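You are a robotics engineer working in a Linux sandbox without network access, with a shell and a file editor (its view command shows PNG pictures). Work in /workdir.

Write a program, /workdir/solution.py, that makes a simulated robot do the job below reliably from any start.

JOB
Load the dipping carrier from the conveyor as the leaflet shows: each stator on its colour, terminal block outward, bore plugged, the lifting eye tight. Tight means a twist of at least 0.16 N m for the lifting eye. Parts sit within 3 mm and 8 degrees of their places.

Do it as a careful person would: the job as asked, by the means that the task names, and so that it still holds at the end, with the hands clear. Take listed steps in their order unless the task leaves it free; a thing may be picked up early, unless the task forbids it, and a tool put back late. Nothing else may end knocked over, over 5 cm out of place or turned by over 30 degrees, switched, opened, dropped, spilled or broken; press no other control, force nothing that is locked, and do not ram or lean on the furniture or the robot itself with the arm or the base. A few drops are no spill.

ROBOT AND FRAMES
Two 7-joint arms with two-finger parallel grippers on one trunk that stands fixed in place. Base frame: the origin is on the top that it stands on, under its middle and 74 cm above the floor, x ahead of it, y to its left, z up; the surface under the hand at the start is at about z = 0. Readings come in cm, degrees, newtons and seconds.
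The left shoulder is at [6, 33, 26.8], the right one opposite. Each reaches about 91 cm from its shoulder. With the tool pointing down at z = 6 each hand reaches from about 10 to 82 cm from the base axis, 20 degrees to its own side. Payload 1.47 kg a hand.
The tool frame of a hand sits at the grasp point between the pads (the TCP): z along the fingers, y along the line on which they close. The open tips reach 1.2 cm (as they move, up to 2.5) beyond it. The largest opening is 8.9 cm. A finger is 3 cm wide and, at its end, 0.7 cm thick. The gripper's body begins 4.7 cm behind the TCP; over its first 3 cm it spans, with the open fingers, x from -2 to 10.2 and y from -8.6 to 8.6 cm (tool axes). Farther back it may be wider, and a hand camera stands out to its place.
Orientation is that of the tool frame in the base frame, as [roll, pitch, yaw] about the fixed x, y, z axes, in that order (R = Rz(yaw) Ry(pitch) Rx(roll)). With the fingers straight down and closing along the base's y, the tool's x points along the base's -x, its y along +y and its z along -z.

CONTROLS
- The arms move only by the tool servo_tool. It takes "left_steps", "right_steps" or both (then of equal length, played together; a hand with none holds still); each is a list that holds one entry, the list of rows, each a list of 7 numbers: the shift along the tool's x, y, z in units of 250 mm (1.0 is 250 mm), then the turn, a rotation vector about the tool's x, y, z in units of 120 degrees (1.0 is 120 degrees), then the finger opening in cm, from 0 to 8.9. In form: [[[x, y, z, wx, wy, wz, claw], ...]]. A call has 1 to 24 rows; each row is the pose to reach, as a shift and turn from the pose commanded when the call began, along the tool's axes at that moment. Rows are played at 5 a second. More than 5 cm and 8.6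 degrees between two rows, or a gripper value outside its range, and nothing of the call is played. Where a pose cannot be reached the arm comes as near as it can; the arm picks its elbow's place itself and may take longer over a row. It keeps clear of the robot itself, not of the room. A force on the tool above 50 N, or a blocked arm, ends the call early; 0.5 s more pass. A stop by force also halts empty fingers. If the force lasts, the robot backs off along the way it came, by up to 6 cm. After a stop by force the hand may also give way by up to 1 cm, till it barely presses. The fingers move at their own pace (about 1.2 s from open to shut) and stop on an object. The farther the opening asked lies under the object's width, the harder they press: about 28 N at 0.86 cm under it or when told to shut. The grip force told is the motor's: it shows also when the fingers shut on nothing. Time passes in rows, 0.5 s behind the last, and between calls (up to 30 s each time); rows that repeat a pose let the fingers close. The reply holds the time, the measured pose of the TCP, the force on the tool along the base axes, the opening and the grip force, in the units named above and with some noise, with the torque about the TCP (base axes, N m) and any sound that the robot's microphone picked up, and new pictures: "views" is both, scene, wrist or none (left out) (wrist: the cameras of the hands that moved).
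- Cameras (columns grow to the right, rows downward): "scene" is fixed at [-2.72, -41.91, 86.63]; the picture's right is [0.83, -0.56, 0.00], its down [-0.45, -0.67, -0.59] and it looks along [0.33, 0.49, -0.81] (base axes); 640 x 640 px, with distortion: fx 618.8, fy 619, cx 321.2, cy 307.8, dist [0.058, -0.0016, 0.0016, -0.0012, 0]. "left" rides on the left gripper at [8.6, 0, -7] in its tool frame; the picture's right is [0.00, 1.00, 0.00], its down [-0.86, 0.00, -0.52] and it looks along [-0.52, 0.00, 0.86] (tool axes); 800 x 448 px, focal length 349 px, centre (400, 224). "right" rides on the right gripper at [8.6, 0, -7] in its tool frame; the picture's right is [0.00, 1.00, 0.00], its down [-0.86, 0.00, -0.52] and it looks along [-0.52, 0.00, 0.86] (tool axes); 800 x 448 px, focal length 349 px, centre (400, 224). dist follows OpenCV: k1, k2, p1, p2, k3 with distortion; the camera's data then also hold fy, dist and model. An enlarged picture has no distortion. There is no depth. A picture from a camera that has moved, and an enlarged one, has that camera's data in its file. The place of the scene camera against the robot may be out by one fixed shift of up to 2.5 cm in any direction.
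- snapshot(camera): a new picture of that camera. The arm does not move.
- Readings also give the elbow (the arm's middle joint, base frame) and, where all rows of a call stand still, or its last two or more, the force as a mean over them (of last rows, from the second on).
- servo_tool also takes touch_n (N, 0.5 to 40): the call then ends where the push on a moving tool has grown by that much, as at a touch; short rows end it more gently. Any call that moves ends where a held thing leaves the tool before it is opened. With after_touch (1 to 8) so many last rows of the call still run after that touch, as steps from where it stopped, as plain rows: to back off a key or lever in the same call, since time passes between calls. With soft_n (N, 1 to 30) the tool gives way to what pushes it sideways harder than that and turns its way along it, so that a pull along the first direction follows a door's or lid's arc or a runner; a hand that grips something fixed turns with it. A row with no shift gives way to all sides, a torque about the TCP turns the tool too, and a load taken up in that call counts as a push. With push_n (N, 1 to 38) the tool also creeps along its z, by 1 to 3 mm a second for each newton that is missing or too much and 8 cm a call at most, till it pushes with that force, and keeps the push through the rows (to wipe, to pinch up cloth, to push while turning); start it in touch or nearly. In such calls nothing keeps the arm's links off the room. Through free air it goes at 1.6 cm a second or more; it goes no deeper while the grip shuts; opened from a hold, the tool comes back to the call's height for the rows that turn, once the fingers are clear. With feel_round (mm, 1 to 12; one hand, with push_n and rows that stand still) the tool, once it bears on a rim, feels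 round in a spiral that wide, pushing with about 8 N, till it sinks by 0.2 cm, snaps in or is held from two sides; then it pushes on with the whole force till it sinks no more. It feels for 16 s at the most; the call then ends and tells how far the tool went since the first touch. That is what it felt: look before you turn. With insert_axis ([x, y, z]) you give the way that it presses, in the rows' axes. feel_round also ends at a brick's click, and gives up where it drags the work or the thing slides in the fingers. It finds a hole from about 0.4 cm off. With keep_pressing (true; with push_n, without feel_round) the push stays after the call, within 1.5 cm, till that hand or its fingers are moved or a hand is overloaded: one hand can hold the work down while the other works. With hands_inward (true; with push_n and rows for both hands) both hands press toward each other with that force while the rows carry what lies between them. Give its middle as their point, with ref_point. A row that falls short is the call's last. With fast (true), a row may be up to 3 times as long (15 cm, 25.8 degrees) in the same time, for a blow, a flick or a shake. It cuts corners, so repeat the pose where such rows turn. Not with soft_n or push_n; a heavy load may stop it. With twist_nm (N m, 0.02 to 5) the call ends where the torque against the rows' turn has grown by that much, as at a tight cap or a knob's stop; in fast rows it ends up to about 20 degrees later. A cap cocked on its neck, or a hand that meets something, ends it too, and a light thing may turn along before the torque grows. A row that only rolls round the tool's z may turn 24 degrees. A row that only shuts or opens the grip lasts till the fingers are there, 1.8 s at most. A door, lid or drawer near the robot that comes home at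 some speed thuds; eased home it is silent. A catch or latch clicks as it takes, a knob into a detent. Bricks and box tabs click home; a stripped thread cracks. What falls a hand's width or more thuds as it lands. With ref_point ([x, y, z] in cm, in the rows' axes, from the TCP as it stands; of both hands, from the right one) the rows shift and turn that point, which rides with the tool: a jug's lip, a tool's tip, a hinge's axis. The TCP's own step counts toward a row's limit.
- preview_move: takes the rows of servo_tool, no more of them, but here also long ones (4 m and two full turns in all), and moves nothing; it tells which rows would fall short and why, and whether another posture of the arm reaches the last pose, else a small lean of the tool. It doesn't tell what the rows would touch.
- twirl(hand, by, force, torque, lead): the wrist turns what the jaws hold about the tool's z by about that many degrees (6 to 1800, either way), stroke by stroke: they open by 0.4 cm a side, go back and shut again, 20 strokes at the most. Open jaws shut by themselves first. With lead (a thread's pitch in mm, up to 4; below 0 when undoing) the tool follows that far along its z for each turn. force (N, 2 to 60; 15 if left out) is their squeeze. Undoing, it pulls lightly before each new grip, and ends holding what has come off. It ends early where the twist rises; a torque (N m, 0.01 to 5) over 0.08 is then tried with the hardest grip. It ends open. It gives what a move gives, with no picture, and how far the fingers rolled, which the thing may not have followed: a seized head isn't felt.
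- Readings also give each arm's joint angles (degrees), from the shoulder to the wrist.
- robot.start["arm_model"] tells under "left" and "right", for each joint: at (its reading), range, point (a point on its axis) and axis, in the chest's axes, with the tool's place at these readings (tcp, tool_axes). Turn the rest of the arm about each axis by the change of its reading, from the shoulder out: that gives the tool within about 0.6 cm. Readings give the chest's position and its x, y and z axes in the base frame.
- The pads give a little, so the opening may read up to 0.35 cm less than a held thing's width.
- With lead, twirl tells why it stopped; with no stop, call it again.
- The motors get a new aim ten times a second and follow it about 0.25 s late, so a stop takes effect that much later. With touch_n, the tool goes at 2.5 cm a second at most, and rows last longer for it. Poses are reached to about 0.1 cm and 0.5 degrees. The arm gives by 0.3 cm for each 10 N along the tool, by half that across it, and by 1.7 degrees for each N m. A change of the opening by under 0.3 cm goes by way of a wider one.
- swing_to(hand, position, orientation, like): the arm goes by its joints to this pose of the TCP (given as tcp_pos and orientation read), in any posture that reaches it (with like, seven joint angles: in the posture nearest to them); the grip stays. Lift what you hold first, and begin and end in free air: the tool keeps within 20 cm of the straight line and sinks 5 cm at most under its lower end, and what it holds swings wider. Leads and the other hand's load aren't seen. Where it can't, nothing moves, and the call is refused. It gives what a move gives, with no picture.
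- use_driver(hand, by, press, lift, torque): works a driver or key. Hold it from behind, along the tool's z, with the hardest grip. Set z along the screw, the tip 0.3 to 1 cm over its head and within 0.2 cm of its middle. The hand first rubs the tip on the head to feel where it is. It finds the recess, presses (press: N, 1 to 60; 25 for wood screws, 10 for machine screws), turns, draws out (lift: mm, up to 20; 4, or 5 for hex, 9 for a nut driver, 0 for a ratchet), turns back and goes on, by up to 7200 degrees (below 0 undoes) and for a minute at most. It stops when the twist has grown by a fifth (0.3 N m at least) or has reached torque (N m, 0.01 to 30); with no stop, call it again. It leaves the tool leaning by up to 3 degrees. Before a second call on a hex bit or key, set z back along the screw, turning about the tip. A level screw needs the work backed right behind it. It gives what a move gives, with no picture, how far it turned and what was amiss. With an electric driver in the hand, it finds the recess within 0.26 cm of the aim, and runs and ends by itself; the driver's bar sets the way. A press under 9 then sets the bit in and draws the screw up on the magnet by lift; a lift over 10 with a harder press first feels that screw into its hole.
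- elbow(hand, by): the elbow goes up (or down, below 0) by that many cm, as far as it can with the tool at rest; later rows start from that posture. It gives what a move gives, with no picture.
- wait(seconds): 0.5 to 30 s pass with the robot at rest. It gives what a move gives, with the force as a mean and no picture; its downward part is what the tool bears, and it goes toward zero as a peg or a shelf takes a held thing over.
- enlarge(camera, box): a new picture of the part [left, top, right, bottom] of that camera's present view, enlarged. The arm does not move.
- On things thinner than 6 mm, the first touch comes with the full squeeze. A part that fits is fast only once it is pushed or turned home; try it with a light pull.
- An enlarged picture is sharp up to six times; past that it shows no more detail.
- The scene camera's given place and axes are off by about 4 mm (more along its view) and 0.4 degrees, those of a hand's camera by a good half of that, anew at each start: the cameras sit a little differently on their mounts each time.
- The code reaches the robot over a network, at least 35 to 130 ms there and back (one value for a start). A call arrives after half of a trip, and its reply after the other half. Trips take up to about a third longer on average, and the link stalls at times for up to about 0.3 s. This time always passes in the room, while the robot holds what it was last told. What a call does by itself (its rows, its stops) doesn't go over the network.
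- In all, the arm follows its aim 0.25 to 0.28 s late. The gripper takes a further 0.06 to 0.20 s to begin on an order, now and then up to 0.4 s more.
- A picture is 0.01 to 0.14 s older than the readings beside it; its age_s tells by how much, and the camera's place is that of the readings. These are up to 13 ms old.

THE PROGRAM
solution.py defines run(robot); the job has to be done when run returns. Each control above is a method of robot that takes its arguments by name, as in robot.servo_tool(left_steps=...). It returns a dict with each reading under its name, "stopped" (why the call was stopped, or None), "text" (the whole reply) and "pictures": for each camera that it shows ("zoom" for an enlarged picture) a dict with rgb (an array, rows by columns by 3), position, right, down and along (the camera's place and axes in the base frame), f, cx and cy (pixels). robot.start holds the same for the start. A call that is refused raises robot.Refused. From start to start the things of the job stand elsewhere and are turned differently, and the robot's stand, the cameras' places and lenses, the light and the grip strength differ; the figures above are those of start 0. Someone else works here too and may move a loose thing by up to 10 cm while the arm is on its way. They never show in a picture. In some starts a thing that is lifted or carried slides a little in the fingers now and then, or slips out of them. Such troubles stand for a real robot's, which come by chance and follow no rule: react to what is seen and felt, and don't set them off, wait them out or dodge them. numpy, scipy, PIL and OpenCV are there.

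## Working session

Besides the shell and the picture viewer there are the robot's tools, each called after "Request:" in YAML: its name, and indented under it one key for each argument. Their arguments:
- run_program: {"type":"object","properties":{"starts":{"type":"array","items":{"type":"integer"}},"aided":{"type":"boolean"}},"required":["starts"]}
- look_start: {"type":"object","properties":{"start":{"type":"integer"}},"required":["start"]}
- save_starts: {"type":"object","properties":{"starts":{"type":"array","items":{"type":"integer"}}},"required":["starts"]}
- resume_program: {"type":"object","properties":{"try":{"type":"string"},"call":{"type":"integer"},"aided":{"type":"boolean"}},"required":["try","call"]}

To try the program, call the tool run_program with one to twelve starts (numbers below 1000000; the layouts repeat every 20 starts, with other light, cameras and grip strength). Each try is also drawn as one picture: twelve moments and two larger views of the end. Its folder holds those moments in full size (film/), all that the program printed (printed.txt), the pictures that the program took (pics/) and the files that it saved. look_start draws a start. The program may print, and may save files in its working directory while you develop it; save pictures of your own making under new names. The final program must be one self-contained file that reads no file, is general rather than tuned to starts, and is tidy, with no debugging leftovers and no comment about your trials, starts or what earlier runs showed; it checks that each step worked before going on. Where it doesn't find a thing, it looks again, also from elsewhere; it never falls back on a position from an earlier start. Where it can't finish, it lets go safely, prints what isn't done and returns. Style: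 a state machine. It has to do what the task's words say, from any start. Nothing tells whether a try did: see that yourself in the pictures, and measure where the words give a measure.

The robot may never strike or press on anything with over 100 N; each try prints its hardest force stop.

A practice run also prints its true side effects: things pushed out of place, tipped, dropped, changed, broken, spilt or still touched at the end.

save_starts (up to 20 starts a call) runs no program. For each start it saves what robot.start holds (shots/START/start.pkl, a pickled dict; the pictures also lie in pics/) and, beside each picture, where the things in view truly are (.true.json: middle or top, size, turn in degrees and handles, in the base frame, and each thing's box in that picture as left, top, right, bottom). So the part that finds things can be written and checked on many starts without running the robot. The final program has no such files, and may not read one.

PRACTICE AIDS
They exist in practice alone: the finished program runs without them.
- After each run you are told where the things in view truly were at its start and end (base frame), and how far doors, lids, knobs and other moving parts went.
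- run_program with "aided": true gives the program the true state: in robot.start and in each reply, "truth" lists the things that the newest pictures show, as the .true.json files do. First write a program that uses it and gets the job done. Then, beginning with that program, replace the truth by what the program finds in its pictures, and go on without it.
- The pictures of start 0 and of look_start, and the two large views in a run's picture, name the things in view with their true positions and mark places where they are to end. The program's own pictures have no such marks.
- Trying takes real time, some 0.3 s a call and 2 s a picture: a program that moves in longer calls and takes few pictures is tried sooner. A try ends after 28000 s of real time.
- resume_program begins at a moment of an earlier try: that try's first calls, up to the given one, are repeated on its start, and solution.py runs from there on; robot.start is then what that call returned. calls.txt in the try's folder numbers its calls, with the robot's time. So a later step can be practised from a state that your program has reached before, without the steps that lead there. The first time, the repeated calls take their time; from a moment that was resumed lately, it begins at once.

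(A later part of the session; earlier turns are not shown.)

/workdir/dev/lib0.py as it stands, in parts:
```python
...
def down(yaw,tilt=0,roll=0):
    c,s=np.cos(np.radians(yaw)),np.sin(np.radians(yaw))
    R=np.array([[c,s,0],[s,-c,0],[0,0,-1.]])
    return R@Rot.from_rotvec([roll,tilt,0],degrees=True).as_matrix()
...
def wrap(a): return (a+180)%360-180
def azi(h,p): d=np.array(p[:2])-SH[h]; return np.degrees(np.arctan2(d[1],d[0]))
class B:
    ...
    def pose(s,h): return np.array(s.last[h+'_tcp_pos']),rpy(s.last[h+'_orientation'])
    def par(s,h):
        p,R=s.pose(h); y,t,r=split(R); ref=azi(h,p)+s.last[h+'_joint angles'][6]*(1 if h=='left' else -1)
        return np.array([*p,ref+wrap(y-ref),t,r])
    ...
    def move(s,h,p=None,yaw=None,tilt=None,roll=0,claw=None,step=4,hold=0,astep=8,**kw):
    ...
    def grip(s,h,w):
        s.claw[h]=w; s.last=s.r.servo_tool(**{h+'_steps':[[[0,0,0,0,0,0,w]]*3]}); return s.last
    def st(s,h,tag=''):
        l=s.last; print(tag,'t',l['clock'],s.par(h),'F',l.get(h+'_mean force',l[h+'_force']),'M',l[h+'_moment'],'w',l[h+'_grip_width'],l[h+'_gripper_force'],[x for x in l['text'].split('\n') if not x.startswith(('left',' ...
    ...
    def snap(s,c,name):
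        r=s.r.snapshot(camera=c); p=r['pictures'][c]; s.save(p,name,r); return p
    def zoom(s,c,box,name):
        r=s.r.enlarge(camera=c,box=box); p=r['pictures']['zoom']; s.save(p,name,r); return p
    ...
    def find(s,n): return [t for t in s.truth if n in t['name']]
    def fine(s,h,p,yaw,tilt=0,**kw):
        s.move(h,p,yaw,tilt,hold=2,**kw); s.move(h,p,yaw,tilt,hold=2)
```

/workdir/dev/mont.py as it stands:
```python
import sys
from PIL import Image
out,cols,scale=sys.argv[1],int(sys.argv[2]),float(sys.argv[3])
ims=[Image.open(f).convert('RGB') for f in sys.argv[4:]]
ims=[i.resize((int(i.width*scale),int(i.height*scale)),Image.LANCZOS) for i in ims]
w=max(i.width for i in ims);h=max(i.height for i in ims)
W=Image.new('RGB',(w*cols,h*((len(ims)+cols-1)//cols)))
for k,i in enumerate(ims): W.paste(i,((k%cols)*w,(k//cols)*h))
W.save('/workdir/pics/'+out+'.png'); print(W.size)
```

```bash
cd /workdir/runs/005_start1; grep -v '^STOP' printed.txt | sed -e 's/the force on the tool changed by as much.*/TOUCH/; s/np.float64//g' | cut -c1-230 | head -38; grep -n STOP printed.txt | cut -c1-120 | head
```

```text
at t 16.5 [24.98 26.49 10.22 90.4  -0.3   0.1 ] F [-0.1, 0.15, -0.4] M [0.0, -0.02, 0.01] w 7.21 0.0 []
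grip t 18.3 [24.99 26.5  10.23 90.4  -0.3   0.1 ] F [-0.07, 0.28, 0.2] M [-0.01, -0.02, -0.04] w 5.4 28.1 []
up t 21.1 [24.96 26.55 18.98 89.9   0.   -0.2 ] F [-0.01, 0.0, -3.8] M [-0.01, -0.03, 0.02] w 5.4 27.8 []
short left [(27.808326112068524), (0.19167388793147744), 19] [ 27.22    4.92   18.97  -19.401  -0.3     0.2  ] [14.0, -25.0, 36.4, 143.0, 17.0, 59.0, 19.3]
over t 27.7 [ 27.88   0.18   8.05 -45.1    0.2    0.1 ] F [-0.21, -0.16, -0.45] M [0.01, 0.03, -0.01] w 4.0 0.1 []
[{'name': 'blue-banded stator', 'centre': [28.1, 12.8, 3.8], 'size': [5.4, 5.4, 6.1], 'yaw': -46.0, 'tilt': 0, 'foot_top_z': [0.7, 6.8]}]
down t 31.2 [ 27.9    0.08   4.49 -45.    -0.3    0.1 ] F [0.0, 0.1, 0.0] M [0.02, -0.02, 0.02] w 4.0 0.0 []
open t 33.0 [ 27.89   0.09   4.49 -45.    -0.3    0.1 ] F [0.01, 0.01, 0.09] M [0.03, 0.06, -0.03] w 7.0 0.0 []
[{'name': 'blue-banded stator', 'centre': [28.1, 12.8, 3.8], 'size': [5.4, 5.4, 6.1], 'yaw': -46.0, 'tilt': 0, 'foot_top_z': [0.7, 6.8]}]
at t 43.1 [24.82 35.3  10.16 90.1  -0.   -0.4 ] F [0.08, 0.04, -0.17] M [-0.03, 0.02, 0.02] w 7.16 0.1 []
grip t 44.9 [24.84 35.3  10.19 90.1  -0.   -0.5 ] F [0.74, 0.0, 0.43] M [-0.03, 0.0, 0.0] w 5.41 27.9 []
up t 47.6 [25.07 35.44 18.9  89.6   0.    0.2 ] F [-0.28, 0.06, -3.6] M [0.01, 0.0, 0.02] w 5.41 27.7 []
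over t 54.8 [ 18.13   9.8    8.01 -45.     0.1    0.4 ] F [0.12, -0.04, -3.45] M [0.01, -0.01, 0.01] w 5.41 28.1 []
[{'name': 'red-banded stator', 'centre': [18.2, 9.8, 7.2], 'size': [5.4, 5.4, 6.1], 'yaw': 135.0, 'tilt': 1, 'foot_top_z': [4.1, 10.3]}]
down t 58.5 [ 18.21   9.8    4.59 -45.1   -0.    -0.1 ] F [1.2, -0.9, -3.2] M [-0.01, 0.04, -0.01] w 5.41 27.8 ["stopped in row 13 (left hand): TOUCH
open t 60.1 [ 18.21   9.8    4.58 -45.1   -0.    -0.1 ] F [-0.14, -0.01, -0.63] M [0.01, 0.03, -0.02] w 6.92 0.0 []
[{'name': 'red-banded stator', 'centre': [18.2, 9.7, 3.8], 'size': [5.4, 5.4, 6.1], 'yaw': 135.0, 'tilt': 0, 'foot_top_z': [0.7, 6.8]}]
at t 68.5 [24.93 44.22 10.31 -0.3   0.   -0.1 ] F [0.14, -0.41, -0.4] M [-0.02, 0.02, 0.0] w 7.16 0.0 []
grip t 70.3 [24.93 44.22 10.31 -0.3   0.   -0.1 ] F [0.15, -0.25, 0.25] M [0.01, -0.01, -0.02] w 5.41 28.2 []
up t 73.1 [25.06 44.16 18.99  0.2   0.1   0.  ] F [-0.12, 0.03, -3.49] M [0.02, -0.01, 0.02] w 5.41 27.9 []
short left [(27.808326112068524), (9.808326112068523), 8] [27.95  9.41  8.81 44.9   0.2  -0.1 ] [-6.4, -23.5, 57.1, 156.2, 30.3, 41.1, 69.6]
over t 78.7 [27.83  9.59  8.33 44.9   0.2  -0.2 ] F [-3.48, -5.59, 16.54] M [0.19, 0.23, 0.16] w 5.41 27.6 []
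[{'name': 'green-banded stator', 'centre': [27.2, 9.0, 8.6], 'size': [5.4, 5.4, 6.1], 'yaw': 42.0, 'tilt': 32, 'foot_top_z': [4.5, 12.6]}]
short left [(27.808326112068524), (9.808326112068523), 4.3] [27.86  9.58  8.05 44.9   0.3   0.  ] [-6.9, -22.2, 58.1, 156.9, 30.0, 39.2, 69.9]
down t 80.1 [27.86  9.58  8.05 44.9   0.3   0.  ] F [0.6, 0.4, -4.6] M [0.01, -0.01, -0.03] w 5.37 28.0 ["stopped in row 3 (left hand): TOUCH
open t 81.7 [27.85  9.58  8.05 44.9   0.2   0.  ] F [0.0, 0.03, -0.9] M [-0.02, 0.01, -0.01] w 6.99 0.0 []
[{'name': 'green-banded stator', 'centre': [25.8, 7.7, 4.6], 'size': [5.4, 5.4, 6.1], 'yaw': -59.0, 'tilt': 93, 'foot_top_z': [1.5, 7.8]}]
at t 90.4 [25.02 53.21 10.37 -0.2   0.1  -0.  ] F [0.09, 0.13, -0.09] M [0.04, 0.0, 0.01] w 7.22 0.0 []
grip t 92.2 [25.01 53.18 10.37 -0.2   0.1  -0.  ] F [-0.12, -1.1, 0.26] M [-0.02, 0.0, 0.0] w 5.38 28.1 []
up t 94.9 [25.01 52.96 18.94 -0.2   0.1  -0.  ] F [0.13, -0.23, -3.51] M [0.0, 0.0, 0.03] w 5.38 27.5 []
over t 101.5 [18.2   0.15  8.03 45.2   0.    0.1 ] F [0.07, 0.36, -3.69] M [0.0, 0.0, 0.0] w 5.38 28.0 []
[{'name': 'yellow-banded stator', 'centre': [18.2, 0.1, 7.0], 'size': [5.4, 5.4, 6.1], 'yaw': -134.0, 'tilt': 0, 'foot_top_z': [4.0, 10.1]}]
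down t 105.2 [18.29  0.19  4.76 45.2   0.    0.1 ] F [0.1, -0.4, -3.3] M [-0.01, -0.02, 0.0] w 5.38 28.1 ["stopped in row 13 (left hand): TOUCH
open t 106.8 [18.29  0.18  4.76 44.8   0.   -0.  ] F [-0.11, 0.22, -0.44] M [0.0, -0.01, -0.03] w 6.98 0.0 []
[{'name': 'yellow-banded stator', 'centre': [18.3, 0.2, 3.8], 'size': [5.4, 5.4, 6.1], 'yaw': -134.0, 'tilt': 0, 'foot_top_z': [0.7, 6.8]}]
grip t 121.3 [ 23.8  -16.1    7.89  43.6    0.    -0.  ] F [0.11, 0.18, -0.04] M [0.04, 0.07, 0.03] w 1.61 27.9 []
up t 124.3 [ 23.86 -15.86  19.98  43.1   -0.3   -0.1 ] F [-0.21, -0.27, -0.53] M [0.03, -0.02, 0.0] w 1.61 27.8 []
down t 135.0 [ 27.68   0.25   8.58 135.2    0.1    0.2 ] F [-0.3, -0.9, 0.8] M [-0.01, -0.01, -0.02] w 1.61 28.5 ["stopped in row 19 (right hand): TOUCH
4:STOP stopped in row 16 (left hand): the held thing left the tool; the commanded pose is now the measured one
16:STOP stopped in row 13 (left hand): the force on the tool changed by as much as was asked; the commanded pose now lie
26:STOP stopped in row 3 (left hand): the force on the tool changed by as much as was asked; the commanded pose now lies
36:STOP stopped in row 13 (left hand): the force on the tool changed by as much as was asked; the commanded pose now lie
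42:STOP stopped in row 19 (right hand): the force on the tool changed by as much as was asked; the commanded pose now li
47:STOP stopped in row 19 (right hand): the force on the tool changed by as much as was asked; the commanded pose now li
52:STOP stopped in row 4 (right hand): the force on the tool changed by as much as was asked; the commanded pose now lie
58:STOP stopped in row 19 (right hand): the force on the tool changed by as much as was asked; the commanded pose now li
63:STOP stopped in row 12 (right hand): the held thing left the tool; the commanded pose is now the measured one
```

View /workdir/runs/005_start1/film.png

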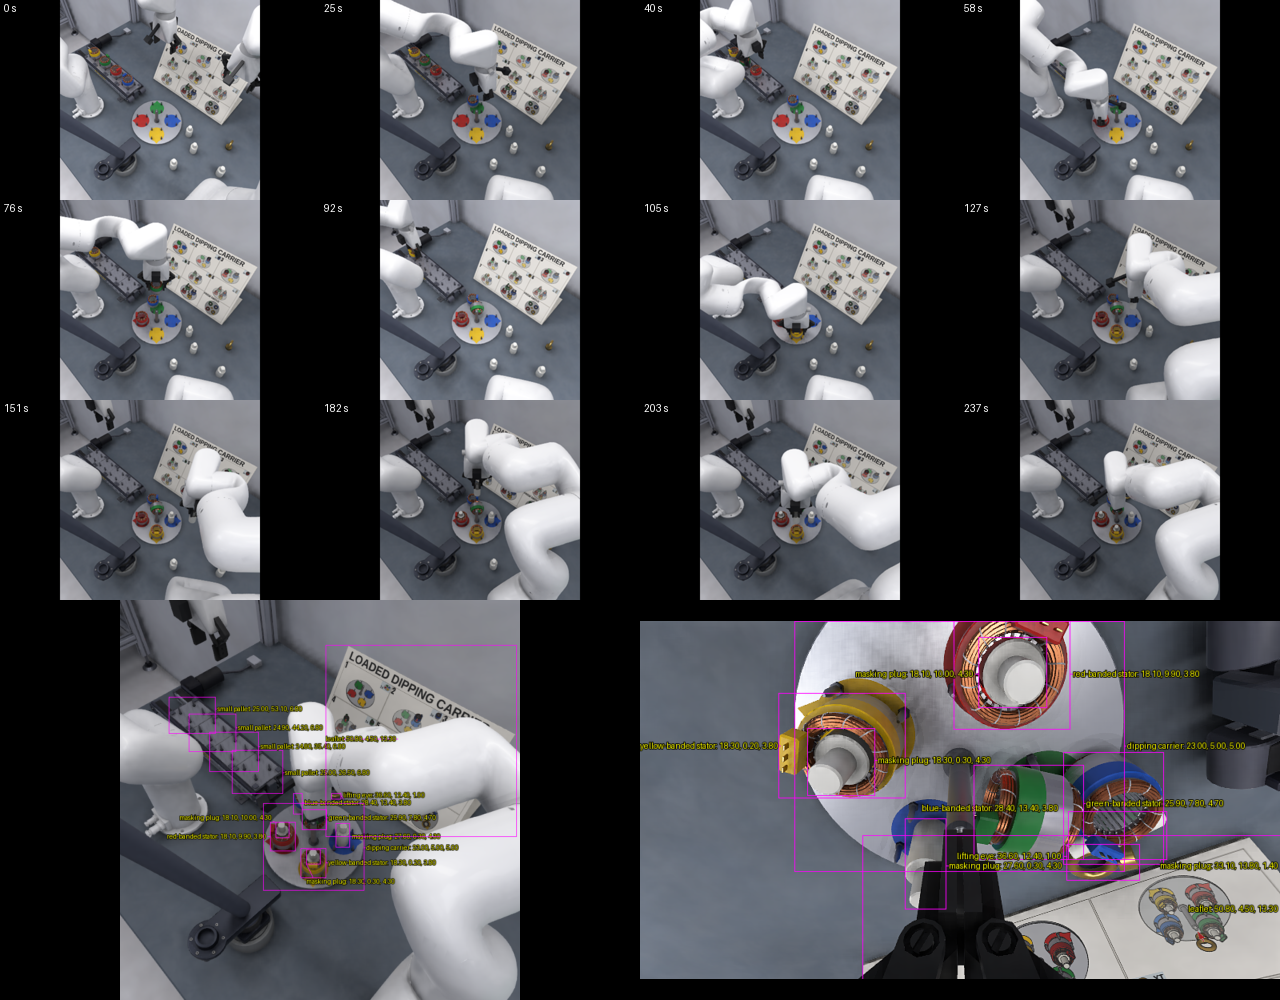

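```bash
cd /workdir; cp solution.py dev/aided1.py; cp dev/lib0.py solution.py; cat >> solution.py <<'E'
def run(robot):
    b=B(robot); L='left'
    cp,cR=b.pose(L); cy=b.par(L)[3]
    def show(tag):
        p,R=b.pose(L); print(f"{tag:8s} t={b.last['clock']}",p-cp,Rot.from_matrix(R@cR.T).as_rotvec(degrees=True).round(2))
    def go(p,yaw,step=4,hold=0,tag='go'):
        nonlocal cp,cR,cy
        p=np.array(p,float); n=max(1,int(np.ceil(max(np.linalg.norm(p-cp)/step,abs(yaw-cy)/8))))
        rows=[[float(x) for x in [*(cR.T@(p-cp)*i/n/25),*(Rot.from_matrix(cR.T@down(cy+(yaw-cy)*i/n)).as_rotvec(degrees=True)/120),8.9]] for i in range(1,n+1)]
        b.last=robot.servo_tool(left_steps=[rows+[rows[-1]]*hold]); cp,cR,cy=p,down(yaw),yaw; show(tag)
    def w(t=.5): b.last=robot.wait(seconds=t); show('  wait')
    go([30,20,25],-90); w(); w(); w(2)
    go([28,0,20],-45); w(); w()
    go([28,0,14],-45,step=1.5); w(); w()
    for i in range(6): go(cp+[.04,0,0],cy,tag='+x')
    for i in range(6): go(cp-[.04,0,0],cy,tag='-x')
    for i in range(6): go(cp+[0,.04,0],cy,tag='+y')
    for i in range(6): go(cp-[0,.04,0],cy,tag='-y')
    go([28,0,22],-45,hold=3)
    for i in range(8): go(cp-[0,0,1],cy,step=.5,tag='down')
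    go([25,35,22],90,hold=3); w(); go(cp,cy,hold=5,tag='still')
    for i in range(6): go(cp-[0,0,1],cy,step=.5,tag='down')
    go([25,45,22],0,hold=3);go([30,5,22],45,hold=3);go([30,20,25],-90,hold=3)
    for h,p,y in [('right',[9.3,-21.1,5],75),('right',[13,-24,8],52),('right',[3.4,-20.3,8],100),('right',[3.1,-10.7,4],135),('right',[3.1,-10.7,4],-45),('right',[1,-16.3,4],22),('left',[7.9,-24.5,8],90),('left',[9.3,-21.1,5],49),('left',[3.4,-20.3,8],45),('left',[5.9,-21.4,8],45)]:
        rows=b.rows(h,[p[0],p[1],p[2]+14],y,step=20,astep=60)+b.rows(h,p,y)[-1:]
        r=robot.preview_move(**{h+'_steps':[rows]}); print(h,p,y,len(rows),{k:v for k,v in r.items() if k not in('truth','pictures')})
E
```

```text
(no output)
```

Request:
run_program:
  starts: [0]

```text
start 0: the program ran to its end; ended at 73 s after 65 calls; force stops 0; side effects: none; picture: runs/006_start0/film.png
truly, at the start (base frame, cm): blue-banded stator middle [25.0, 16.5, 9.4], turned 90.0 degrees; red-banded stator middle [25.0, 25.4, 9.4], turned -90.0 degrees; green-banded stator middle [25.0, 34.2, 9.4], turned 0.0 degrees; yellow-banded stator middle [25.0, 43.1, 9.4], turned -180.0 degrees; masking plug middle [23.3, -32.2, 3.6], turned -44.0 degrees; masking plug middle [5.9, -21.4, 3.6], turned -134.0 degrees; masking plug middle [20.1, -24.7, 3.6], turned 164.0 degrees; masking plug middle [32.9, -22.6, 3.6], turned 112.0 degrees; lifting eye middle [12.5, -20.6, 2.8], turned -109.0 degrees; leaflet middle [51.1, -6.1, 13.3], turned -95.0 degrees; small pallet middle [25.0, 16.5, 6.8], turned -90.0 degrees; small pallet middle [25.0, 25.4, 6.8], turned -90.0 degrees; dipping carrier middle [23.0, -5.0, 5.0], turned -90.0 degrees; small pallet middle [25.0,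 34.2, 6.8], turned -90.0 degrees
truly, at the end (base frame, cm): blue-banded stator middle [25.0, 16.5, 9.4], turned 90.0 degrees; red-banded stator middle [25.0, 25.4, 9.4], turned -90.0 degrees; green-banded stator middle [25.0, 34.2, 9.4], turned 0.0 degrees; yellow-banded stator middle [25.0, 43.1, 9.4], turned -180.0 degrees; masking plug middle [23.3, -32.2, 3.6], turned -44.0 degrees; masking plug middle [5.9, -21.4, 3.6], turned -134.0 degrees; masking plug middle [20.1, -24.7, 3.6], turned 164.0 degrees; masking plug middle [32.9, -22.6, 3.6], turned 112.0 degrees; lifting eye middle [12.5, -20.6, 2.8], turned -109.0 degrees; small pallet middle [25.0, 16.5, 6.8], turned -90.0 degrees; small pallet middle [25.0, 25.4, 6.8], turned -90.0 degrees; small pallet middle [25.0, 34.2, 6.8], turned -90.0 degrees; small pallet middle [25.0, 43.1, 6.8], turned -90.0 degrees; leaflet middle [51.1, -6.1, 13.3], turned -95.0 degrees; dipping carrier middle [23.0, -5.0, 5.0], turned -90.0 degrees
does with the tool turned by [-15.0, -2.0, 0.0] degrees about the base axes)"}
right [3.4, -20.3, 8] 100 3 {'stopped': None, 'text': "right hand would fall short: row 2, 3 (row 2: the arm would meet the robot's body; short by 10.8 cm and 22.0 degrees; another posture of the arm reaches the last pose)", 'right hand would fall short': "row 2, 3 (row 2: the arm would meet the robot's body; short by 10.8 cm and 22.0 degrees; another posture of the arm reaches the last pose)"}
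right [3.1, -10.7, 4] 135 4 {'stopped': None, 'text': 'every row is in reach', 'every row is in reach': ''}
right [3.1, -10.7, 4] -45 5 {'stopped': None, 'text': 'every row is in reach', 'every row is in reach': ''}
right [1, -16.3, 4] 22 4 {'stopped': None, 'text': 'every row is in reach', 'every row is in reach': ''}
left [7.9, -24.5, 8] 90 5 {'stopped': None, 'text': 'left hand would fall short: row 4, 5 (row 4: the arm would meet the other arm; short by 7.4 cm and 187.0 degrees; no clear posture reaches the last pose from here; it does with the tool turned by [-21.0, 21.0, 0.0] degrees about the base axes)', 'left hand would fall short': 'row 4, 5 (row 4: the arm would meet the other arm; short by 7.4 cm and 187.0 degrees; no clear posture reaches the last pose from here; it does with the tool turned by [-21.0, 21.0, 0.0] degrees about the base axes)'}
left [9.3, -21.1, 5] 49 4 {'stopped': None, 'text': 'left hand would fall short: row 4 (row 4: the arm would meet the other arm; short by 13.4 cm and 1.0 degrees; another posture of the arm reaches the last pose)', 'left hand would fall short': 'row 4 (row 4: the arm would meet the other arm; short by 13.4 cm and 1.0 degrees; another posture of the arm reaches the last pose)'}
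left [3.4, -20.3, 8] 45 4 {'stopped': None, 'text': 'left hand would fall short: row 3, 4 (row 3: the arm would meet the other arm; short by 0.6 cm and 2.0 degrees; another posture of the arm reaches the last pose)', 'left hand would fall short': 'row 3, 4 (row 3: the arm would meet the other arm; short by 0.6 cm and 2.0 degrees; another posture of the arm reaches the last pose)'}
left [5.9, -21.4, 8] 45 4 {'stopped': None, 'text': "left hand would fall short: row 3, 4 (row 3: the arm would meet the robot's body; short by 1.7 cm and 5.0 degrees; another posture of the arm reaches the last pose)", 'left hand would fall short': "row 3, 4 (row 3: the arm would meet the robot's body; short by 1.7 cm and 5.0 degrees; another posture of the arm reaches the last pose)"}
```

```bash
cd /workdir/runs/006_start0; head -57 printed.txt | cut -c1-330
```

```text
go       t=3.0 [ 0.   -0.04 -0.01] [-0.1 -0.2  0. ]
  wait   t=4.1 [ 0.02 -0.05  0.03] [-0.1 -0.1 -0.1]
  wait   t=5.3 [ 0.02 -0.05  0.03] [-0.1 -0.1 -0.1]
  wait   t=7.9 [ 0.02 -0.05  0.03] [-0.1 -0.1 -0.1]
go       t=9.7 [-0.15 -0.06 -0.08] [0.07 0.35 0.2 ]
  wait   t=10.9 [-0.13 -0.01 -0.07] [-0.14  0.28  0.  ]
  wait   t=12.0 [-0.13 -0.01 -0.06] [-0.14  0.28  0.  ]
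go       t=13.4 [-0.07  0.02 -0.15] [-0.07  0.35  0.  ]
  wait   t=14.6 [-0.02  0.02 -0.15] [-0.14  0.28  0.  ]
  wait   t=15.7 [-0.02  0.02 -0.15] [-0.14  0.28  0.  ]
+x       t=16.5 [-0.08  0.01 -0.05] [-0.14  0.28  0.  ]
+x       t=17.4 [-0.12  0.01 -0.05] [-0.14  0.28  0.  ]
+x       t=18.2 [-0.07 -0.06 -0.06] [-0.14  0.28  0.  ]
+x       t=19.1 [-0.06  0.04  0.04] [-0.14  0.28  0.  ]
+x       t=19.9 [ 0.   -0.03  0.05] [-0.14  0.28  0.  ]
+x       t=20.8 [-0.06 -0.03  0.04] [-0.14  0.28  0.  ]
-x       t=21.6 [-0.02 -0.03  0.04] [-0.14  0.28  0.  ]
-x       t=22.4 [ 0.02 -0.03  0.04] [-0.14  0.28  0.  ]
-x       t=23.3 [-0.01  0.05  0.02] [-0.14  0.28  0.  ]
-x       t=24.1 [0.04 0.05 0.03] [-0.14  0.28  0.  ]
-x       t=25.0 [-0.08 -0.    0.01] [-0.14  0.28  0.  ]
-x       t=25.8 [-0.03 -0.    0.01] [-0.14  0.28  0.  ]
+y       t=26.7 [-0.03 -0.04  0.01] [-0.14  0.28  0.  ]
+y       t=27.5 [-0.03 -0.08  0.01] [-0.14  0.28  0.  ]
+y       t=28.4 [-0.03 -0.12  0.01] [-0.14  0.28  0.  ]
+y       t=29.2 [-0.07 -0.02  0.02] [-0.14  0.28  0.  ]
+y       t=30.1 [-0.01  0.03  0.  ] [-0.14  0.28  0.  ]
+y       t=30.9 [-0.02 -0.01  0.01] [-0.14  0.28  0.  ]
-y       t=31.7 [ 0.09 -0.02 -0.1 ] [-0.14  0.28  0.  ]
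-y       t=32.6 [ 0.02 -0.1  -0.11] [-0.14  0.28  0.  ]
-y       t=33.4 [ 0.03 -0.03  0.  ] [-0.14  0.28  0.  ]
-y       t=34.3 [-0.04 -0.08  0.  ] [-0.14  0.28  0.  ]
-y       t=35.1 [-0.04 -0.03  0.  ] [-0.14  0.28  0.  ]
-y       t=36.0 [-0.04  0.01  0.  ] [-0.14  0.28  0.  ]
go       t=37.6 [ 0.08 -0.17  0.  ] [ 0.07 -0.07  0.1 ]
down     t=38.6 [ 0.02 -0.06 -0.06] [0.14 0.   0.1 ]
down     t=39.7 [ 0.06 -0.07 -0.03] [ 0.14 -0.   -0.  ]
down     t=40.8 [-0.03 -0.05 -0.02] [ 0.14 -0.   -0.  ]
down     t=41.8 [-0.09 -0.01 -0.07] [ 0.21 -0.07  0.1 ]
down     t=42.8 [ 0.02 -0.    0.01] [0.14 0.   0.1 ]
down     t=43.9 [ 0.01  0.01 -0.08] [0.14 0.   0.1 ]
down     t=44.9 [ 0.03 -0.04  0.  ] [ 0.14 -0.14 -0.  ]
down     t=46.0 [-0.02 -0.07 -0.08] [0.14 0.   0.1 ]
go       t=50.6 [-0.03 -0.14  0.03] [-0.  -0.1 -0. ]
  wait   t=51.8 [-0.02 -0.14  0.03] [-0.  -0.1 -0. ]
still    t=53.6 [-0.02 -0.14  0.03] [-0.  -0.1 -0. ]
down     t=54.7 [ 0.06 -0.09 -0.03] [-0.  -0.1 -0. ]
down     t=55.7 [ 0.09 -0.08 -0.03] [-0.  -0.1 -0. ]
down     t=56.7 [ 0.02 -0.02 -0.05] [-0.1 -0.1  0. ]
down     t=57.8 [ 0.05 -0.01 -0.06] [-0.1 -0.1  0. ]
down     t=58.8 [ 0.08  0.   -0.09] [-0.  -0.1 -0. ]
down     t=59.9 [ 0.02 -0.02 -0.12] [-0.  -0.1 -0. ]
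go       t=63.5 [-0.07 -0.06 -0.06] [-0.1  0.   0. ]
go       t=67.0 [-0.12 -0.07  0.15] [-0.21  0.07  0.  ]
go       t=71.6 [-0.04 -0.1   0.08] [-0.2  0.1 -0.1]
right [9.3, -21.1, 5] 75 3 {'stopped': None, 'text': "right hand would fall short: row 3 (row 3: the arm would meet the robot's body; short by 9.2 cm and 0.0 degrees; another posture of the arm reaches the last pose)", 'right hand would fall short': "row 3 (row 3: the arm would meet the robot's body; short by 9.2 cm and 0.0 degr
right [13, -24, 8] 52 4 {'stopped': None, 'text': "right hand would fall short: row 4 (row 4: the arm would meet the robot's body; short by 13.4 cm and 0.0 degrees; no clear posture reaches the last pose from here; it does with the tool turned by [-15.0, -2.0, 0.0] degrees about the base axes)", 'right hand would fall short': "r
```

```bash
cd /workdir; cp dev/lib0.py solution.py; cat >> solution.py <<'E'
def run(robot):
    b=B(robot); L='left'; R='right'; b.truth=robot.start['truth']; T0=b.truth
    C=np.array(b.find('carrier')[0]['centre'][:2])
    b.move(L,[30,45,33])
    t=[t for t in T0 if 'eye' in t['name']][0]; P=np.array(t['centre'][:2]); y0=min((t['yaw'],t['yaw']+180),key=lambda f:abs(wrap(f-azi(R,P))))
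    b.move(R,[*P,30],y0,claw=4); b.fine(R,[*P,10],y0); b.snap(R,'e_pre')
    b.fine(R,[*P,4.3],y0,step=1.5); b.grip(R,0); b.st(R,'grip'); b.snap(R,'e_grip')
    b.move(R,[*P,16],y0,step=2,hold=3); b.st(R,'up')
    y=azi(R,C)+90
    b.move(R,[*C,16],y,step=2); b.fine(R,[*C,14.8],y); b.snap(R,'e_over'); b.zoom(R,[300,170,500,330],'e_z'); print(b.find('eye'))
    b.move(R,[*C,13],y,step=.2,touch_n=5); b.st(R,'down'); b.snap(R,'e_on'); print(b.find('eye'))
    for k in range(14):
        rows=[[0,0,0,0,0,i*12/120,0] for i in range(1,16)]
        b.last=robot.servo_tool(right_steps=[rows],push_n=5,twist_nm=.25); b.st(R,f'turn{k}')
        if b.last['stopped']: break
        b.grip(R,5.6)
        b.last=robot.servo_tool(right_steps=[[[0,0,0,0,0,-i*20/120,5.6] for i in range(1,10)]]); 
        if k%2==0: b.snap(R,f'e{k}'); print([(t['centre'],t['yaw'],t['tilt']) for t in b.find('eye')+b.find('carrier')])
        b.grip(R,0)
    b.last=robot.wait(seconds=1); b.st(R,'hold'); b.snap(R,'e_end'); print(b.find('eye')+b.find('carrier'))
E
```

```text
(no output)
```

Request:
run_program:
  starts: [8]
  aided: true

```text
start 8: the program ran to its end; ended at 116 s after 57 calls; force stops 0; side effects: lifting eye is still touched; picture: runs/007_start8/film.png
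truly, at the start (base frame, cm): blue-banded stator middle [35.0, 21.5, 9.4], turned 90.0 degrees; red-banded stator middle [35.0, 30.4, 9.4], turned -90.0 degrees; green-banded stator middle [35.0, 39.2, 9.4], turned 0.0 degrees; yellow-banded stator middle [35.0, 48.1, 9.4], turned -180.0 degrees; masking plug middle [34.8, -19.1, 3.6], turned -20.0 degrees; masking plug middle [26.3, -16.6, 3.6], turned -149.0 degrees; masking plug middle [18.0, -30.8, 3.6], turned 126.0 degrees; masking plug middle [18.8, -15.0, 3.6], turned 104.0 degrees; lifting eye middle [35.7, -30.1, 2.8], turned 1.0 degrees; small pallet middle [35.0, 21.5, 6.8], turned -90.0 degrees; small pallet middle [35.0, 30.4, 6.8], turned -90.0 degrees; dipping carrier middle [33.0, 0.0, 5.0], turned -90.0 degrees; small pallet middle [35.0, 39.2, 6.8], turned -90.0 degrees; leaflet middle [64.4, 3.1, 13.3], turned -89.0 degrees; small pallet middle [35.0, 48.1, 6.8], turned -90.0 degrees
truly, at the end (base frame, cm): blue-banded stator middle [35.0, 21.5, 9.4], turned 90.0 degrees; red-banded stator middle [35.0, 30.4, 9.4], turned -90.0 degrees; green-banded stator middle [35.0, 39.2, 9.4], turned 0.0 degrees; yellow-banded stator middle [35.0, 48.1, 9.4], turned -180.0 degrees; masking plug middle [34.8, -19.1, 3.6], turned -20.0 degrees; masking plug middle [26.3, -16.6, 3.6], turned -149.0 degrees; masking plug middle [18.0, -30.8, 3.6], turned 126.0 degrees; masking plug middle [18.8, -15.0, 3.6], turned 104.0 degrees; lifting eye middle [33.0, 0.0, 11.6], turned 127.0 degrees; dipping carrier middle [33.0, 0.0, 5.0], turned -90.0 degrees; small pallet middle [35.0, 21.5, 6.8], turned -90.0 degrees; small pallet middle [35.0, 48.1, 6.8], turned -90.0 degrees; small pallet middle [35.0,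 39.2, 6.8], turned -90.0 degrees; leaflet middle [64.4, 3.1, 13.3], turned -89.0 degrees; small pallet middle [35.0, 30.4, 6.8], turned -90.0 degrees
6.1]}]
STOP stopped in row 7 (right hand): the force on the tool changed by as much as was asked; the commanded pose now lies on the row's line, as far along as the tool got
short right [np.float64(33.0), np.float64(0.0), 13] [ 33.     0.03  13.98 140.8   -0.2   -0.  ] [50.8, -1.2, 0.0, 133.9, -0.3, 47.3, -89.7]
down t 28.8 [ 33.     0.03  13.98 140.8   -0.2   -0.  ] F [-1.0, 0.4, -1.0] M [0.02, 0.0, 0.03] w 0.88 28.6 ["stopped in row 7 (right hand): the force on the tool changed by as much as was asked; the commanded pose now lies on the row's line, as far along as the tool got"]
[{'name': 'lifting eye', 'centre': [33.1, 0.0, 12.4], 'size': [4.3, 2.6, 5.5], 'yaw': 141.0, 'tilt': 0, 'foot_top_z': [9.7, 15.2]}]
turn0 t 32.7 [ 33.04  -0.02  13.57 -39.4    0.1    0.1 ] F [-1.1, -2.1, 2.7] M [0.0, 0.04, 0.02] w 0.93 27.7 []
[([33.0, 0.0, 12.0], -40.0, 0), ([33.0, 0.0, 5.0], -90.0, 0)]
turn1 t 43.4 [ 32.98   0.02  13.32 -39.1    0.2    0.1 ] F [-1.8, -1.8, 4.1] M [-0.03, 0.02, 0.02] w 0.94 28.1 []
turn2 t 53.7 [ 32.96   0.04  13.07 -39.1    0.1    0.2 ] F [-0.4, 1.6, 4.0] M [-0.01, -0.02, 0.01] w 0.93 28.1 []
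[([33.0, 0.0, 11.9], -39.0, 0), ([33.0, 0.0, 5.0], -90.0, 0)]
turn3 t 64.4 [ 32.99   0.01  13.01 -39.     0.1    0.2 ] F [-1.2, -1.6, 5.4] M [-0.03, 0.15, 0.03] w 0.96 27.9 []
turn4 t 74.9 [ 33.02  -0.02  12.94 -38.9    0.2    0.2 ] F [0.3, -1.3, 6.1] M [-0.11, 0.1, 0.05] w 0.93 28.0 []
[([33.0, 0.0, 11.8], -39.0, 0), ([33.0, 0.0, 5.0], -90.0, 0)]
turn5 t 85.5 [ 33.07   -0.05   12.58  -39.299   0.4     0.3  ] F [1.2, -1.4, 4.0] M [-0.04, 0.0, 0.01] w 2.59 28.1 []
turn6 t 95.7 [ 33.07   -0.06   12.23  -39.499   0.3     0.2  ] F [1.3, -3.3, 4.8] M [-0.1, 0.0, 0.01] w 2.63 28.4 []
[([33.0, 0.0, 11.6], -39.0, 0), ([33.0, 0.0, 5.0], -90.0, 0)]
turn7 t 106.2 [ 33.04   -0.04   11.97  -38.899   0.4     0.4  ] F [1.0, -2.6, 4.2] M [-0.05, -0.01, 0.09] w 2.61 27.9 []
turn8 t 114.1 [ 32.98   0.01  11.71 115.9   -0.    -0.2 ] F [0.1, -0.3, -1.0] M [-0.01, 0.01, -0.16] w 2.6 27.6 ['stopped in row 3 (right hand): the torque grew by the amount asked; the commanded pose is now the measured one']
hold t 115.6 [ 32.98   0.01  11.71 116.1    0.1   -0.1 ] F [-0.12, 0.02, -0.3] M [-0.04, 0.03, -0.12] w 2.6 27.8 []
[{'name': 'lifting eye', 'centre': [33.0, 0.0, 11.6], 'size': [4.3, 2.6, 5.5], 'yaw': 127.0, 'tilt': 0, 'foot_top_z': [8.8, 14.3]}, {'name': 'dipping carrier', 'centre': [33.0, 0.0, 5.0], 'size': [23.0, 23.0, 9.9], 'yaw': -90.0, 'tilt': 0, 'foot_top_z': [0.0, 9.9]}]
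```

```bash
cd /workdir; grep -n . runs/007_start8/calls.txt | sed -n 14,24p; head -4 runs/007_start8/printed.txt; cp dev/lib0.py solution.py; cat >> solution.py <<'E'
def run(robot):
    b=B(robot); R='right'; C=np.array([33,0.]); y=140.8
    for k in range(7):
        rows=[[0,0,0,0,0,i*12/120,0] for i in range(1,16)]
        b.last=robot.servo_tool(right_steps=[rows],twist_nm=.2,**({'push_n':4} if k==0 else {})); b.st(R,f'turn{k}')
        if b.last['stopped']: break
        b.grip(R,5.6)
        b.move(R,[*C,13.5-.06*k],y)
        b.grip(R,0)
    b.snap(R,'e'); print(b.find('eye'))
    for k in range(40):
        a=20 if k<6 else 5
        b.last=robot.servo_tool(right_steps=[[[0,0,0,0,0,a/120,0]]*3]); b.st(R,f'step{k}')
        if abs(b.last['right_moment'][2])>1.2: break
    b.snap(R,'e_end'); print(b.find('eye')+b.find('carrier'))
E
```

```text
14:14 26.3 s servo_tool
15:15 26.3 s snapshot
16:16 26.6 s enlarge
17:17 28.8 s servo_tool
18:18 28.9 s snapshot
19:19 32.7 s servo_tool
20:20 35.1 s servo_tool
21:21 37.4 s servo_tool
22:22 37.5 s snapshot
23:23 39.9 s servo_tool
24:24 43.4 s servo_tool
grip t 17.1 [ 35.7  -30.14   4.28   1.1    0.     0.1 ] F [0.03, -0.04, -0.01] M [0.01, -0.01, -0.04] w 0.92 27.8 []
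up t 19.7 [ 35.68  -29.97   16.07    1.099   0.2    -0.4  ] F [-0.2, -0.28, -1.0] M [0.01, 0.01, -0.02] w 0.88 27.4 []
[{'name': 'lifting eye', 'centre': [33.0, 0.0, 13.3], 'size': [4.3, 2.6, 5.5], 'yaw': 141.0, 'tilt': 0, 'foot_top_z': [10.5, 16.1]}]
STOP stopped in row 7 (right hand): the force on the tool changed by as much as was asked; the commanded pose now lies on the row's line, as far along as the tool got
```

Request:
resume_program:
  try: "runs/007_start8"
  call: 18
  aided: true

```text
start 8: the program ran to its end; ended at 181 s after 77 calls; force stops 0; side effects: lifting eye is still touched; picture: runs/008_start8/film.png
truly, at the start (base frame, cm): blue-banded stator middle [35.0, 21.5, 9.4], turned 90.0 degrees; red-banded stator middle [35.0, 30.4, 9.4], turned -90.0 degrees; green-banded stator middle [35.0, 39.2, 9.4], turned 0.0 degrees; yellow-banded stator middle [35.0, 48.1, 9.4], turned -180.0 degrees; masking plug middle [34.8, -19.1, 3.6], turned -20.0 degrees; masking plug middle [26.3, -16.6, 3.6], turned -149.0 degrees; masking plug middle [18.0, -30.8, 3.6], turned 126.0 degrees; masking plug middle [18.8, -15.0, 3.6], turned 104.0 degrees; lifting eye middle [35.7, -30.1, 2.8], turned 1.0 degrees; small pallet middle [35.0, 21.5, 6.8], turned -90.0 degrees; small pallet middle [35.0, 30.4, 6.8], turned -90.0 degrees; dipping carrier middle [33.0, 0.0, 5.0], turned -90.0 degrees; small pallet middle [35.0, 39.2, 6.8], turned -90.0 degrees; leaflet middle [64.4, 3.1, 13.3], turned -89.0 degrees; small pallet middle [35.0, 48.1, 6.8], turned -90.0 degrees
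truly, at the end (base frame, cm): blue-banded stator middle [35.0, 21.5, 9.4], turned 90.0 degrees; red-banded stator middle [35.0, 30.4, 9.4], turned -90.0 degrees; green-banded stator middle [35.0, 39.2, 9.4], turned 0.0 degrees; yellow-banded stator middle [35.0, 48.1, 9.4], turned -180.0 degrees; masking plug middle [34.8, -19.1, 3.6], turned -20.0 degrees; masking plug middle [26.3, -16.6, 3.6], turned -149.0 degrees; masking plug middle [18.0, -30.8, 3.6], turned 126.0 degrees; masking plug middle [18.8, -15.0, 3.6], turned 104.0 degrees; lifting eye middle [32.9, 0.2, 11.6], turned 52.0 degrees; dipping carrier middle [32.9, 0.2, 5.0], turned -152.0 degrees; small pallet middle [35.0, 21.5, 6.8], turned -90.0 degrees; small pallet middle [35.0, 48.1, 6.8], turned -90.0 degrees; small pallet middle [35.0, 39.2, 6.8], turned -90.0 degrees; leaflet middle [64.4, 3.1, 13.3], turned -89.0 degrees; small pallet middle [35.0, 30.4, 6.8], turned -90.0 degrees
2, 0.33] w 0.9 27.8 []
step22 t 157.2 [ 32.98  -0.06  13.09 -63.8   -0.4   -0.  ] F [1.12, 0.31, -3.6] M [0.02, -0.01, 0.29] w 0.9 28.3 []
step23 t 158.4 [ 32.91   -0.08   13.08  -68.099  -0.4    -0.2  ] F [-1.33, -0.85, -2.81] M [0.02, -0.01, 0.51] w 0.9 27.7 []
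step24 t 159.5 [ 33.03   0.    13.11 -73.2   -0.2   -0.1 ] F [-0.14, 0.59, -3.53] M [0.0, -0.08, 0.55] w 0.9 28.4 []
step25 t 160.7 [ 33.02   0.05  13.13 -78.1   -0.1    0.  ] F [0.34, -0.44, -1.26] M [-0.05, -0.04, 0.59] w 0.9 27.9 []
step26 t 161.9 [ 33.02   0.13  13.17 -83.2   -0.    -0.3 ] F [-0.01, 0.13, -0.6] M [0.01, -0.02, 0.66] w 0.98 27.7 []
step27 t 163.1 [ 33.01  -0.01  13.19 -88.     0.1   -0.1 ] F [0.17, 0.08, -0.57] M [0.03, 0.0, 0.72] w 0.98 27.8 []
step28 t 165.0 [ 32.99   0.06  13.21 -93.     0.2   -0.1 ] F [-0.65, -0.65, -0.18] M [-0.05, 0.07, 0.73] w 0.98 27.6 []
step29 t 166.9 [ 32.99   0.01  13.22 -97.6   -0.1   -0.1 ] F [-0.55, -0.32, 0.49] M [-0.01, -0.08, 0.84] w 1.15 27.7 []
step30 t 168.1 [  32.99    0.07   13.22 -102.6     0.     -0.1 ] F [-0.48, -0.66, 2.45] M [-0.03, -0.07, 1.03] w 1.44 27.9 []
step31 t 169.3 [  32.99    0.15   13.21 -107.4    -0.      0.  ] F [-0.39, -0.18, 2.97] M [-0.03, 0.02, 1.04] w 1.71 27.7 []
step32 t 170.5 [  32.98    0.05   13.2  -112.3     0.1    -0.1 ] F [-0.8, -0.08, 3.08] M [0.02, -0.02, 0.99] w 1.78 27.7 []
step33 t 171.7 [  32.94    0.04   13.2  -117.5     0.2    -0.1 ] F [-1.08, -1.4, 2.24] M [-0.02, -0.01, 0.92] w 1.81 28.0 []
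step34 t 172.9 [  32.99    0.04   13.21 -122.8     0.     -0.2 ] F [-0.04, 1.47, 0.41] M [-0.16, -0.07, 0.87] w 1.81 28.1 []
step35 t 175.8 [  33.01    0.29   13.65 -128.     -0.2    -0.2 ] F [-5.64, -1.38, 13.75] M [0.04, 0.05, 0.66] w 0.93 27.8 []
step36 t 177.0 [  33.02    0.3    13.62 -132.6     0.1    -0.3 ] F [-5.29, -0.46, 13.78] M [-0.08, 0.02, 0.91] w 1.14 27.5 []
step37 t 178.3 [  33.01     0.27    13.58  -137.399   -0.4     -0.4  ] F [-3.04, 1.47, 12.18] M [0.07, -0.03, 0.98] w 1.42 27.9 []
step38 t 179.5 [  33.02    0.29   13.53 -142.3    -0.1    -0.2 ] F [-4.56, -0.5, 11.29] M [-0.03, 0.03, 0.98] w 1.72 27.8 []
step39 t 180.6 [  33.02    0.32   13.46 -146.9     0.1    -0.3 ] F [-4.27, -0.38, 11.37] M [-0.03, -0.02, 1.12] w 2.02 28.0 []
[{'name': 'lifting eye', 'centre': [32.9, 0.2, 11.6], 'size': [4.3, 2.6, 5.5], 'yaw': 52.0, 'tilt': 0, 'foot_top_z': [8.8, 14.3]}, {'name': 'dipping carrier', 'centre': [32.9, 0.2, 5.0], 'size': [23.0, 23.0, 9.9], 'yaw': -152.0, 'tilt': 0, 'foot_top_z': [0.0, 9.9]}]
```

```bash
cd /workdir/runs; cut -c1-200 008*/printed.txt | head -24;  python3 ../dev/mont.py a 3 0.7 005*/red_pre.png 005*/red_over.png 005*/red_ppre.png 005*/red_pover.png 005*/yellow_pdone.png 007*/e_pre.png 007*/e_grip.png 007*/e_z.png 007*/e2.png
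```

```text
turn0 t 32.5 [ 33.05  -0.03  13.56 -39.3    0.2   -0.1 ] F [0.0, -1.7, 0.5] M [-0.06, -0.02, 0.05] w 0.9 27.5 []
turn1 t 46.1 [ 33.03  -0.04  13.57 -39.3    0.1    0.1 ] F [3.3, -0.8, -0.5] M [-0.05, 0.0, 0.03] w 0.87 27.7 []
turn2 t 60.4 [ 33.01  -0.03  13.41 -39.1   -0.     0.2 ] F [1.0, 2.5, -3.4] M [0.0, -0.03, -0.05] w 0.9 28.5 []
turn3 t 74.2 [ 32.99  -0.01  13.3  -39.3   -0.2   -0.  ] F [-0.7, 3.7, 0.9] M [0.03, -0.01, 0.05] w 0.93 27.8 []
turn4 t 88.4 [ 32.95   0.02  13.18 -39.6   -0.     0.1 ] F [1.8, 3.4, -3.1] M [-0.02, -0.14, -0.03] w 0.88 27.5 []
turn5 t 103.8 [ 32.96   0.01  13.17 -39.5    0.1    0.  ] F [1.6, 1.9, -2.3] M [0.02, -0.03, -0.03] w 0.92 28.0 []
turn6 t 118.0 [ 32.98  -0.01  13.12 -39.2   -0.     0.1 ] F [4.0, 2.6, -1.1] M [0.02, -0.03, 0.02] w 0.92 28.4 []
[{'name': 'lifting eye', 'centre': [33.0, 0.0, 11.6], 'size': [4.3, 2.6, 5.5], 'yaw': -39.0, 'tilt': 0, 'foot_top_z': [8.9, 14.4]}]
step0 t 129.8 [ 33.01   -0.05   13.13  120.501   0.4     0.3  ] F [-0.31, -0.34, 0.01] M [-0.05, -0.01, 0.0] w 0.87 28.3 []
step1 t 130.9 [ 33.     -0.05   13.12  100.901   0.4     0.3  ] F [0.03, -0.03, 0.37] M [-0.04, -0.03, -0.01] w 0.87 27.7 []
step2 t 132.1 [32.99 -0.05 13.12 80.9   0.2   0.2 ] F [0.06, -0.09, -0.06] M [0.01, -0.04, -0.04] w 0.87 28.2 []
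step3 t 133.3 [32.99 -0.04 13.11 60.5  -0.    0.2 ] F [-0.5, -0.18, 0.32] M [0.16, -0.06, -0.01] w 0.87 27.6 []
step4 t 134.5 [32.99 -0.04 13.1  40.5  -0.1   0.2 ] F [0.16, -2.18, 0.52] M [0.0, -0.03, 0.03] w 0.87 28.1 []
step5 t 135.6 [32.99 -0.05 13.09 20.5  -0.1   0.3 ] F [0.09, -0.28, 0.05] M [-0.01, 0.01, -0.03] w 0.87 27.5 []
step6 t 136.8 [32.99 -0.05 13.09 15.8  -0.    0.3 ] F [0.11, -0.08, 0.24] M [-0.04, 0.0, 0.04] w 0.87 28.5 []
step7 t 138.0 [32.99 -0.04 13.09 10.8  -0.1   0.2 ] F [1.23, -1.39, -0.11] M [0.02, 0.0, 0.02] w 0.87 28.4 []
step8 t 139.9 [32.99 -0.05 13.09  5.8  -0.1   0.2 ] F [0.85, 0.33, -0.27] M [0.03, -0.01, 0.03] w 0.87 28.1 []
step9 t 141.9 [32.99 -0.05 13.09  0.9  -0.1   0.2 ] F [0.74, 0.71, -0.28] M [0.0, 0.0, -0.01] w 0.87 27.9 []
step10 t 143.1 [32.99 -0.05 13.09 -4.1  -0.1   0.2 ] F [1.17, 1.17, -2.87] M [0.05, -0.04, 0.01] w 0.87 28.0 []
step11 t 144.3 [32.99 -0.05 13.09 -9.3  -0.2   0.2 ] F [1.19, 1.13, -3.21] M [0.06, 0.0, 0.02] w 0.87 28.1 []
step12 t 145.5 [ 32.99  -0.05  13.09 -14.    -0.2    0.2 ] F [0.91, 1.01, -3.58] M [0.04, -0.03, 0.06] w 0.87 28.2 []
step13 t 146.6 [ 33.    -0.04  13.09 -19.2   -0.3   -0.  ] F [1.0, 1.19, -3.42] M [-0.04, 0.01, 0.04] w 0.87 28.2 []
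step14 t 147.8 [ 32.99  -0.06  13.09 -24.4   -0.2    0.2 ] F [2.76, 3.66, -5.16] M [0.0, 0.01, 0.04] w 0.87 28.0 []
step15 t 149.0 [ 32.98   -0.06   13.09  -29.401  -0.3     0.2  ] F [3.1, 1.52, -4.73] M [0.03, -0.03, 0.05] w 0.87 27.5 []
(1680, 939)
```

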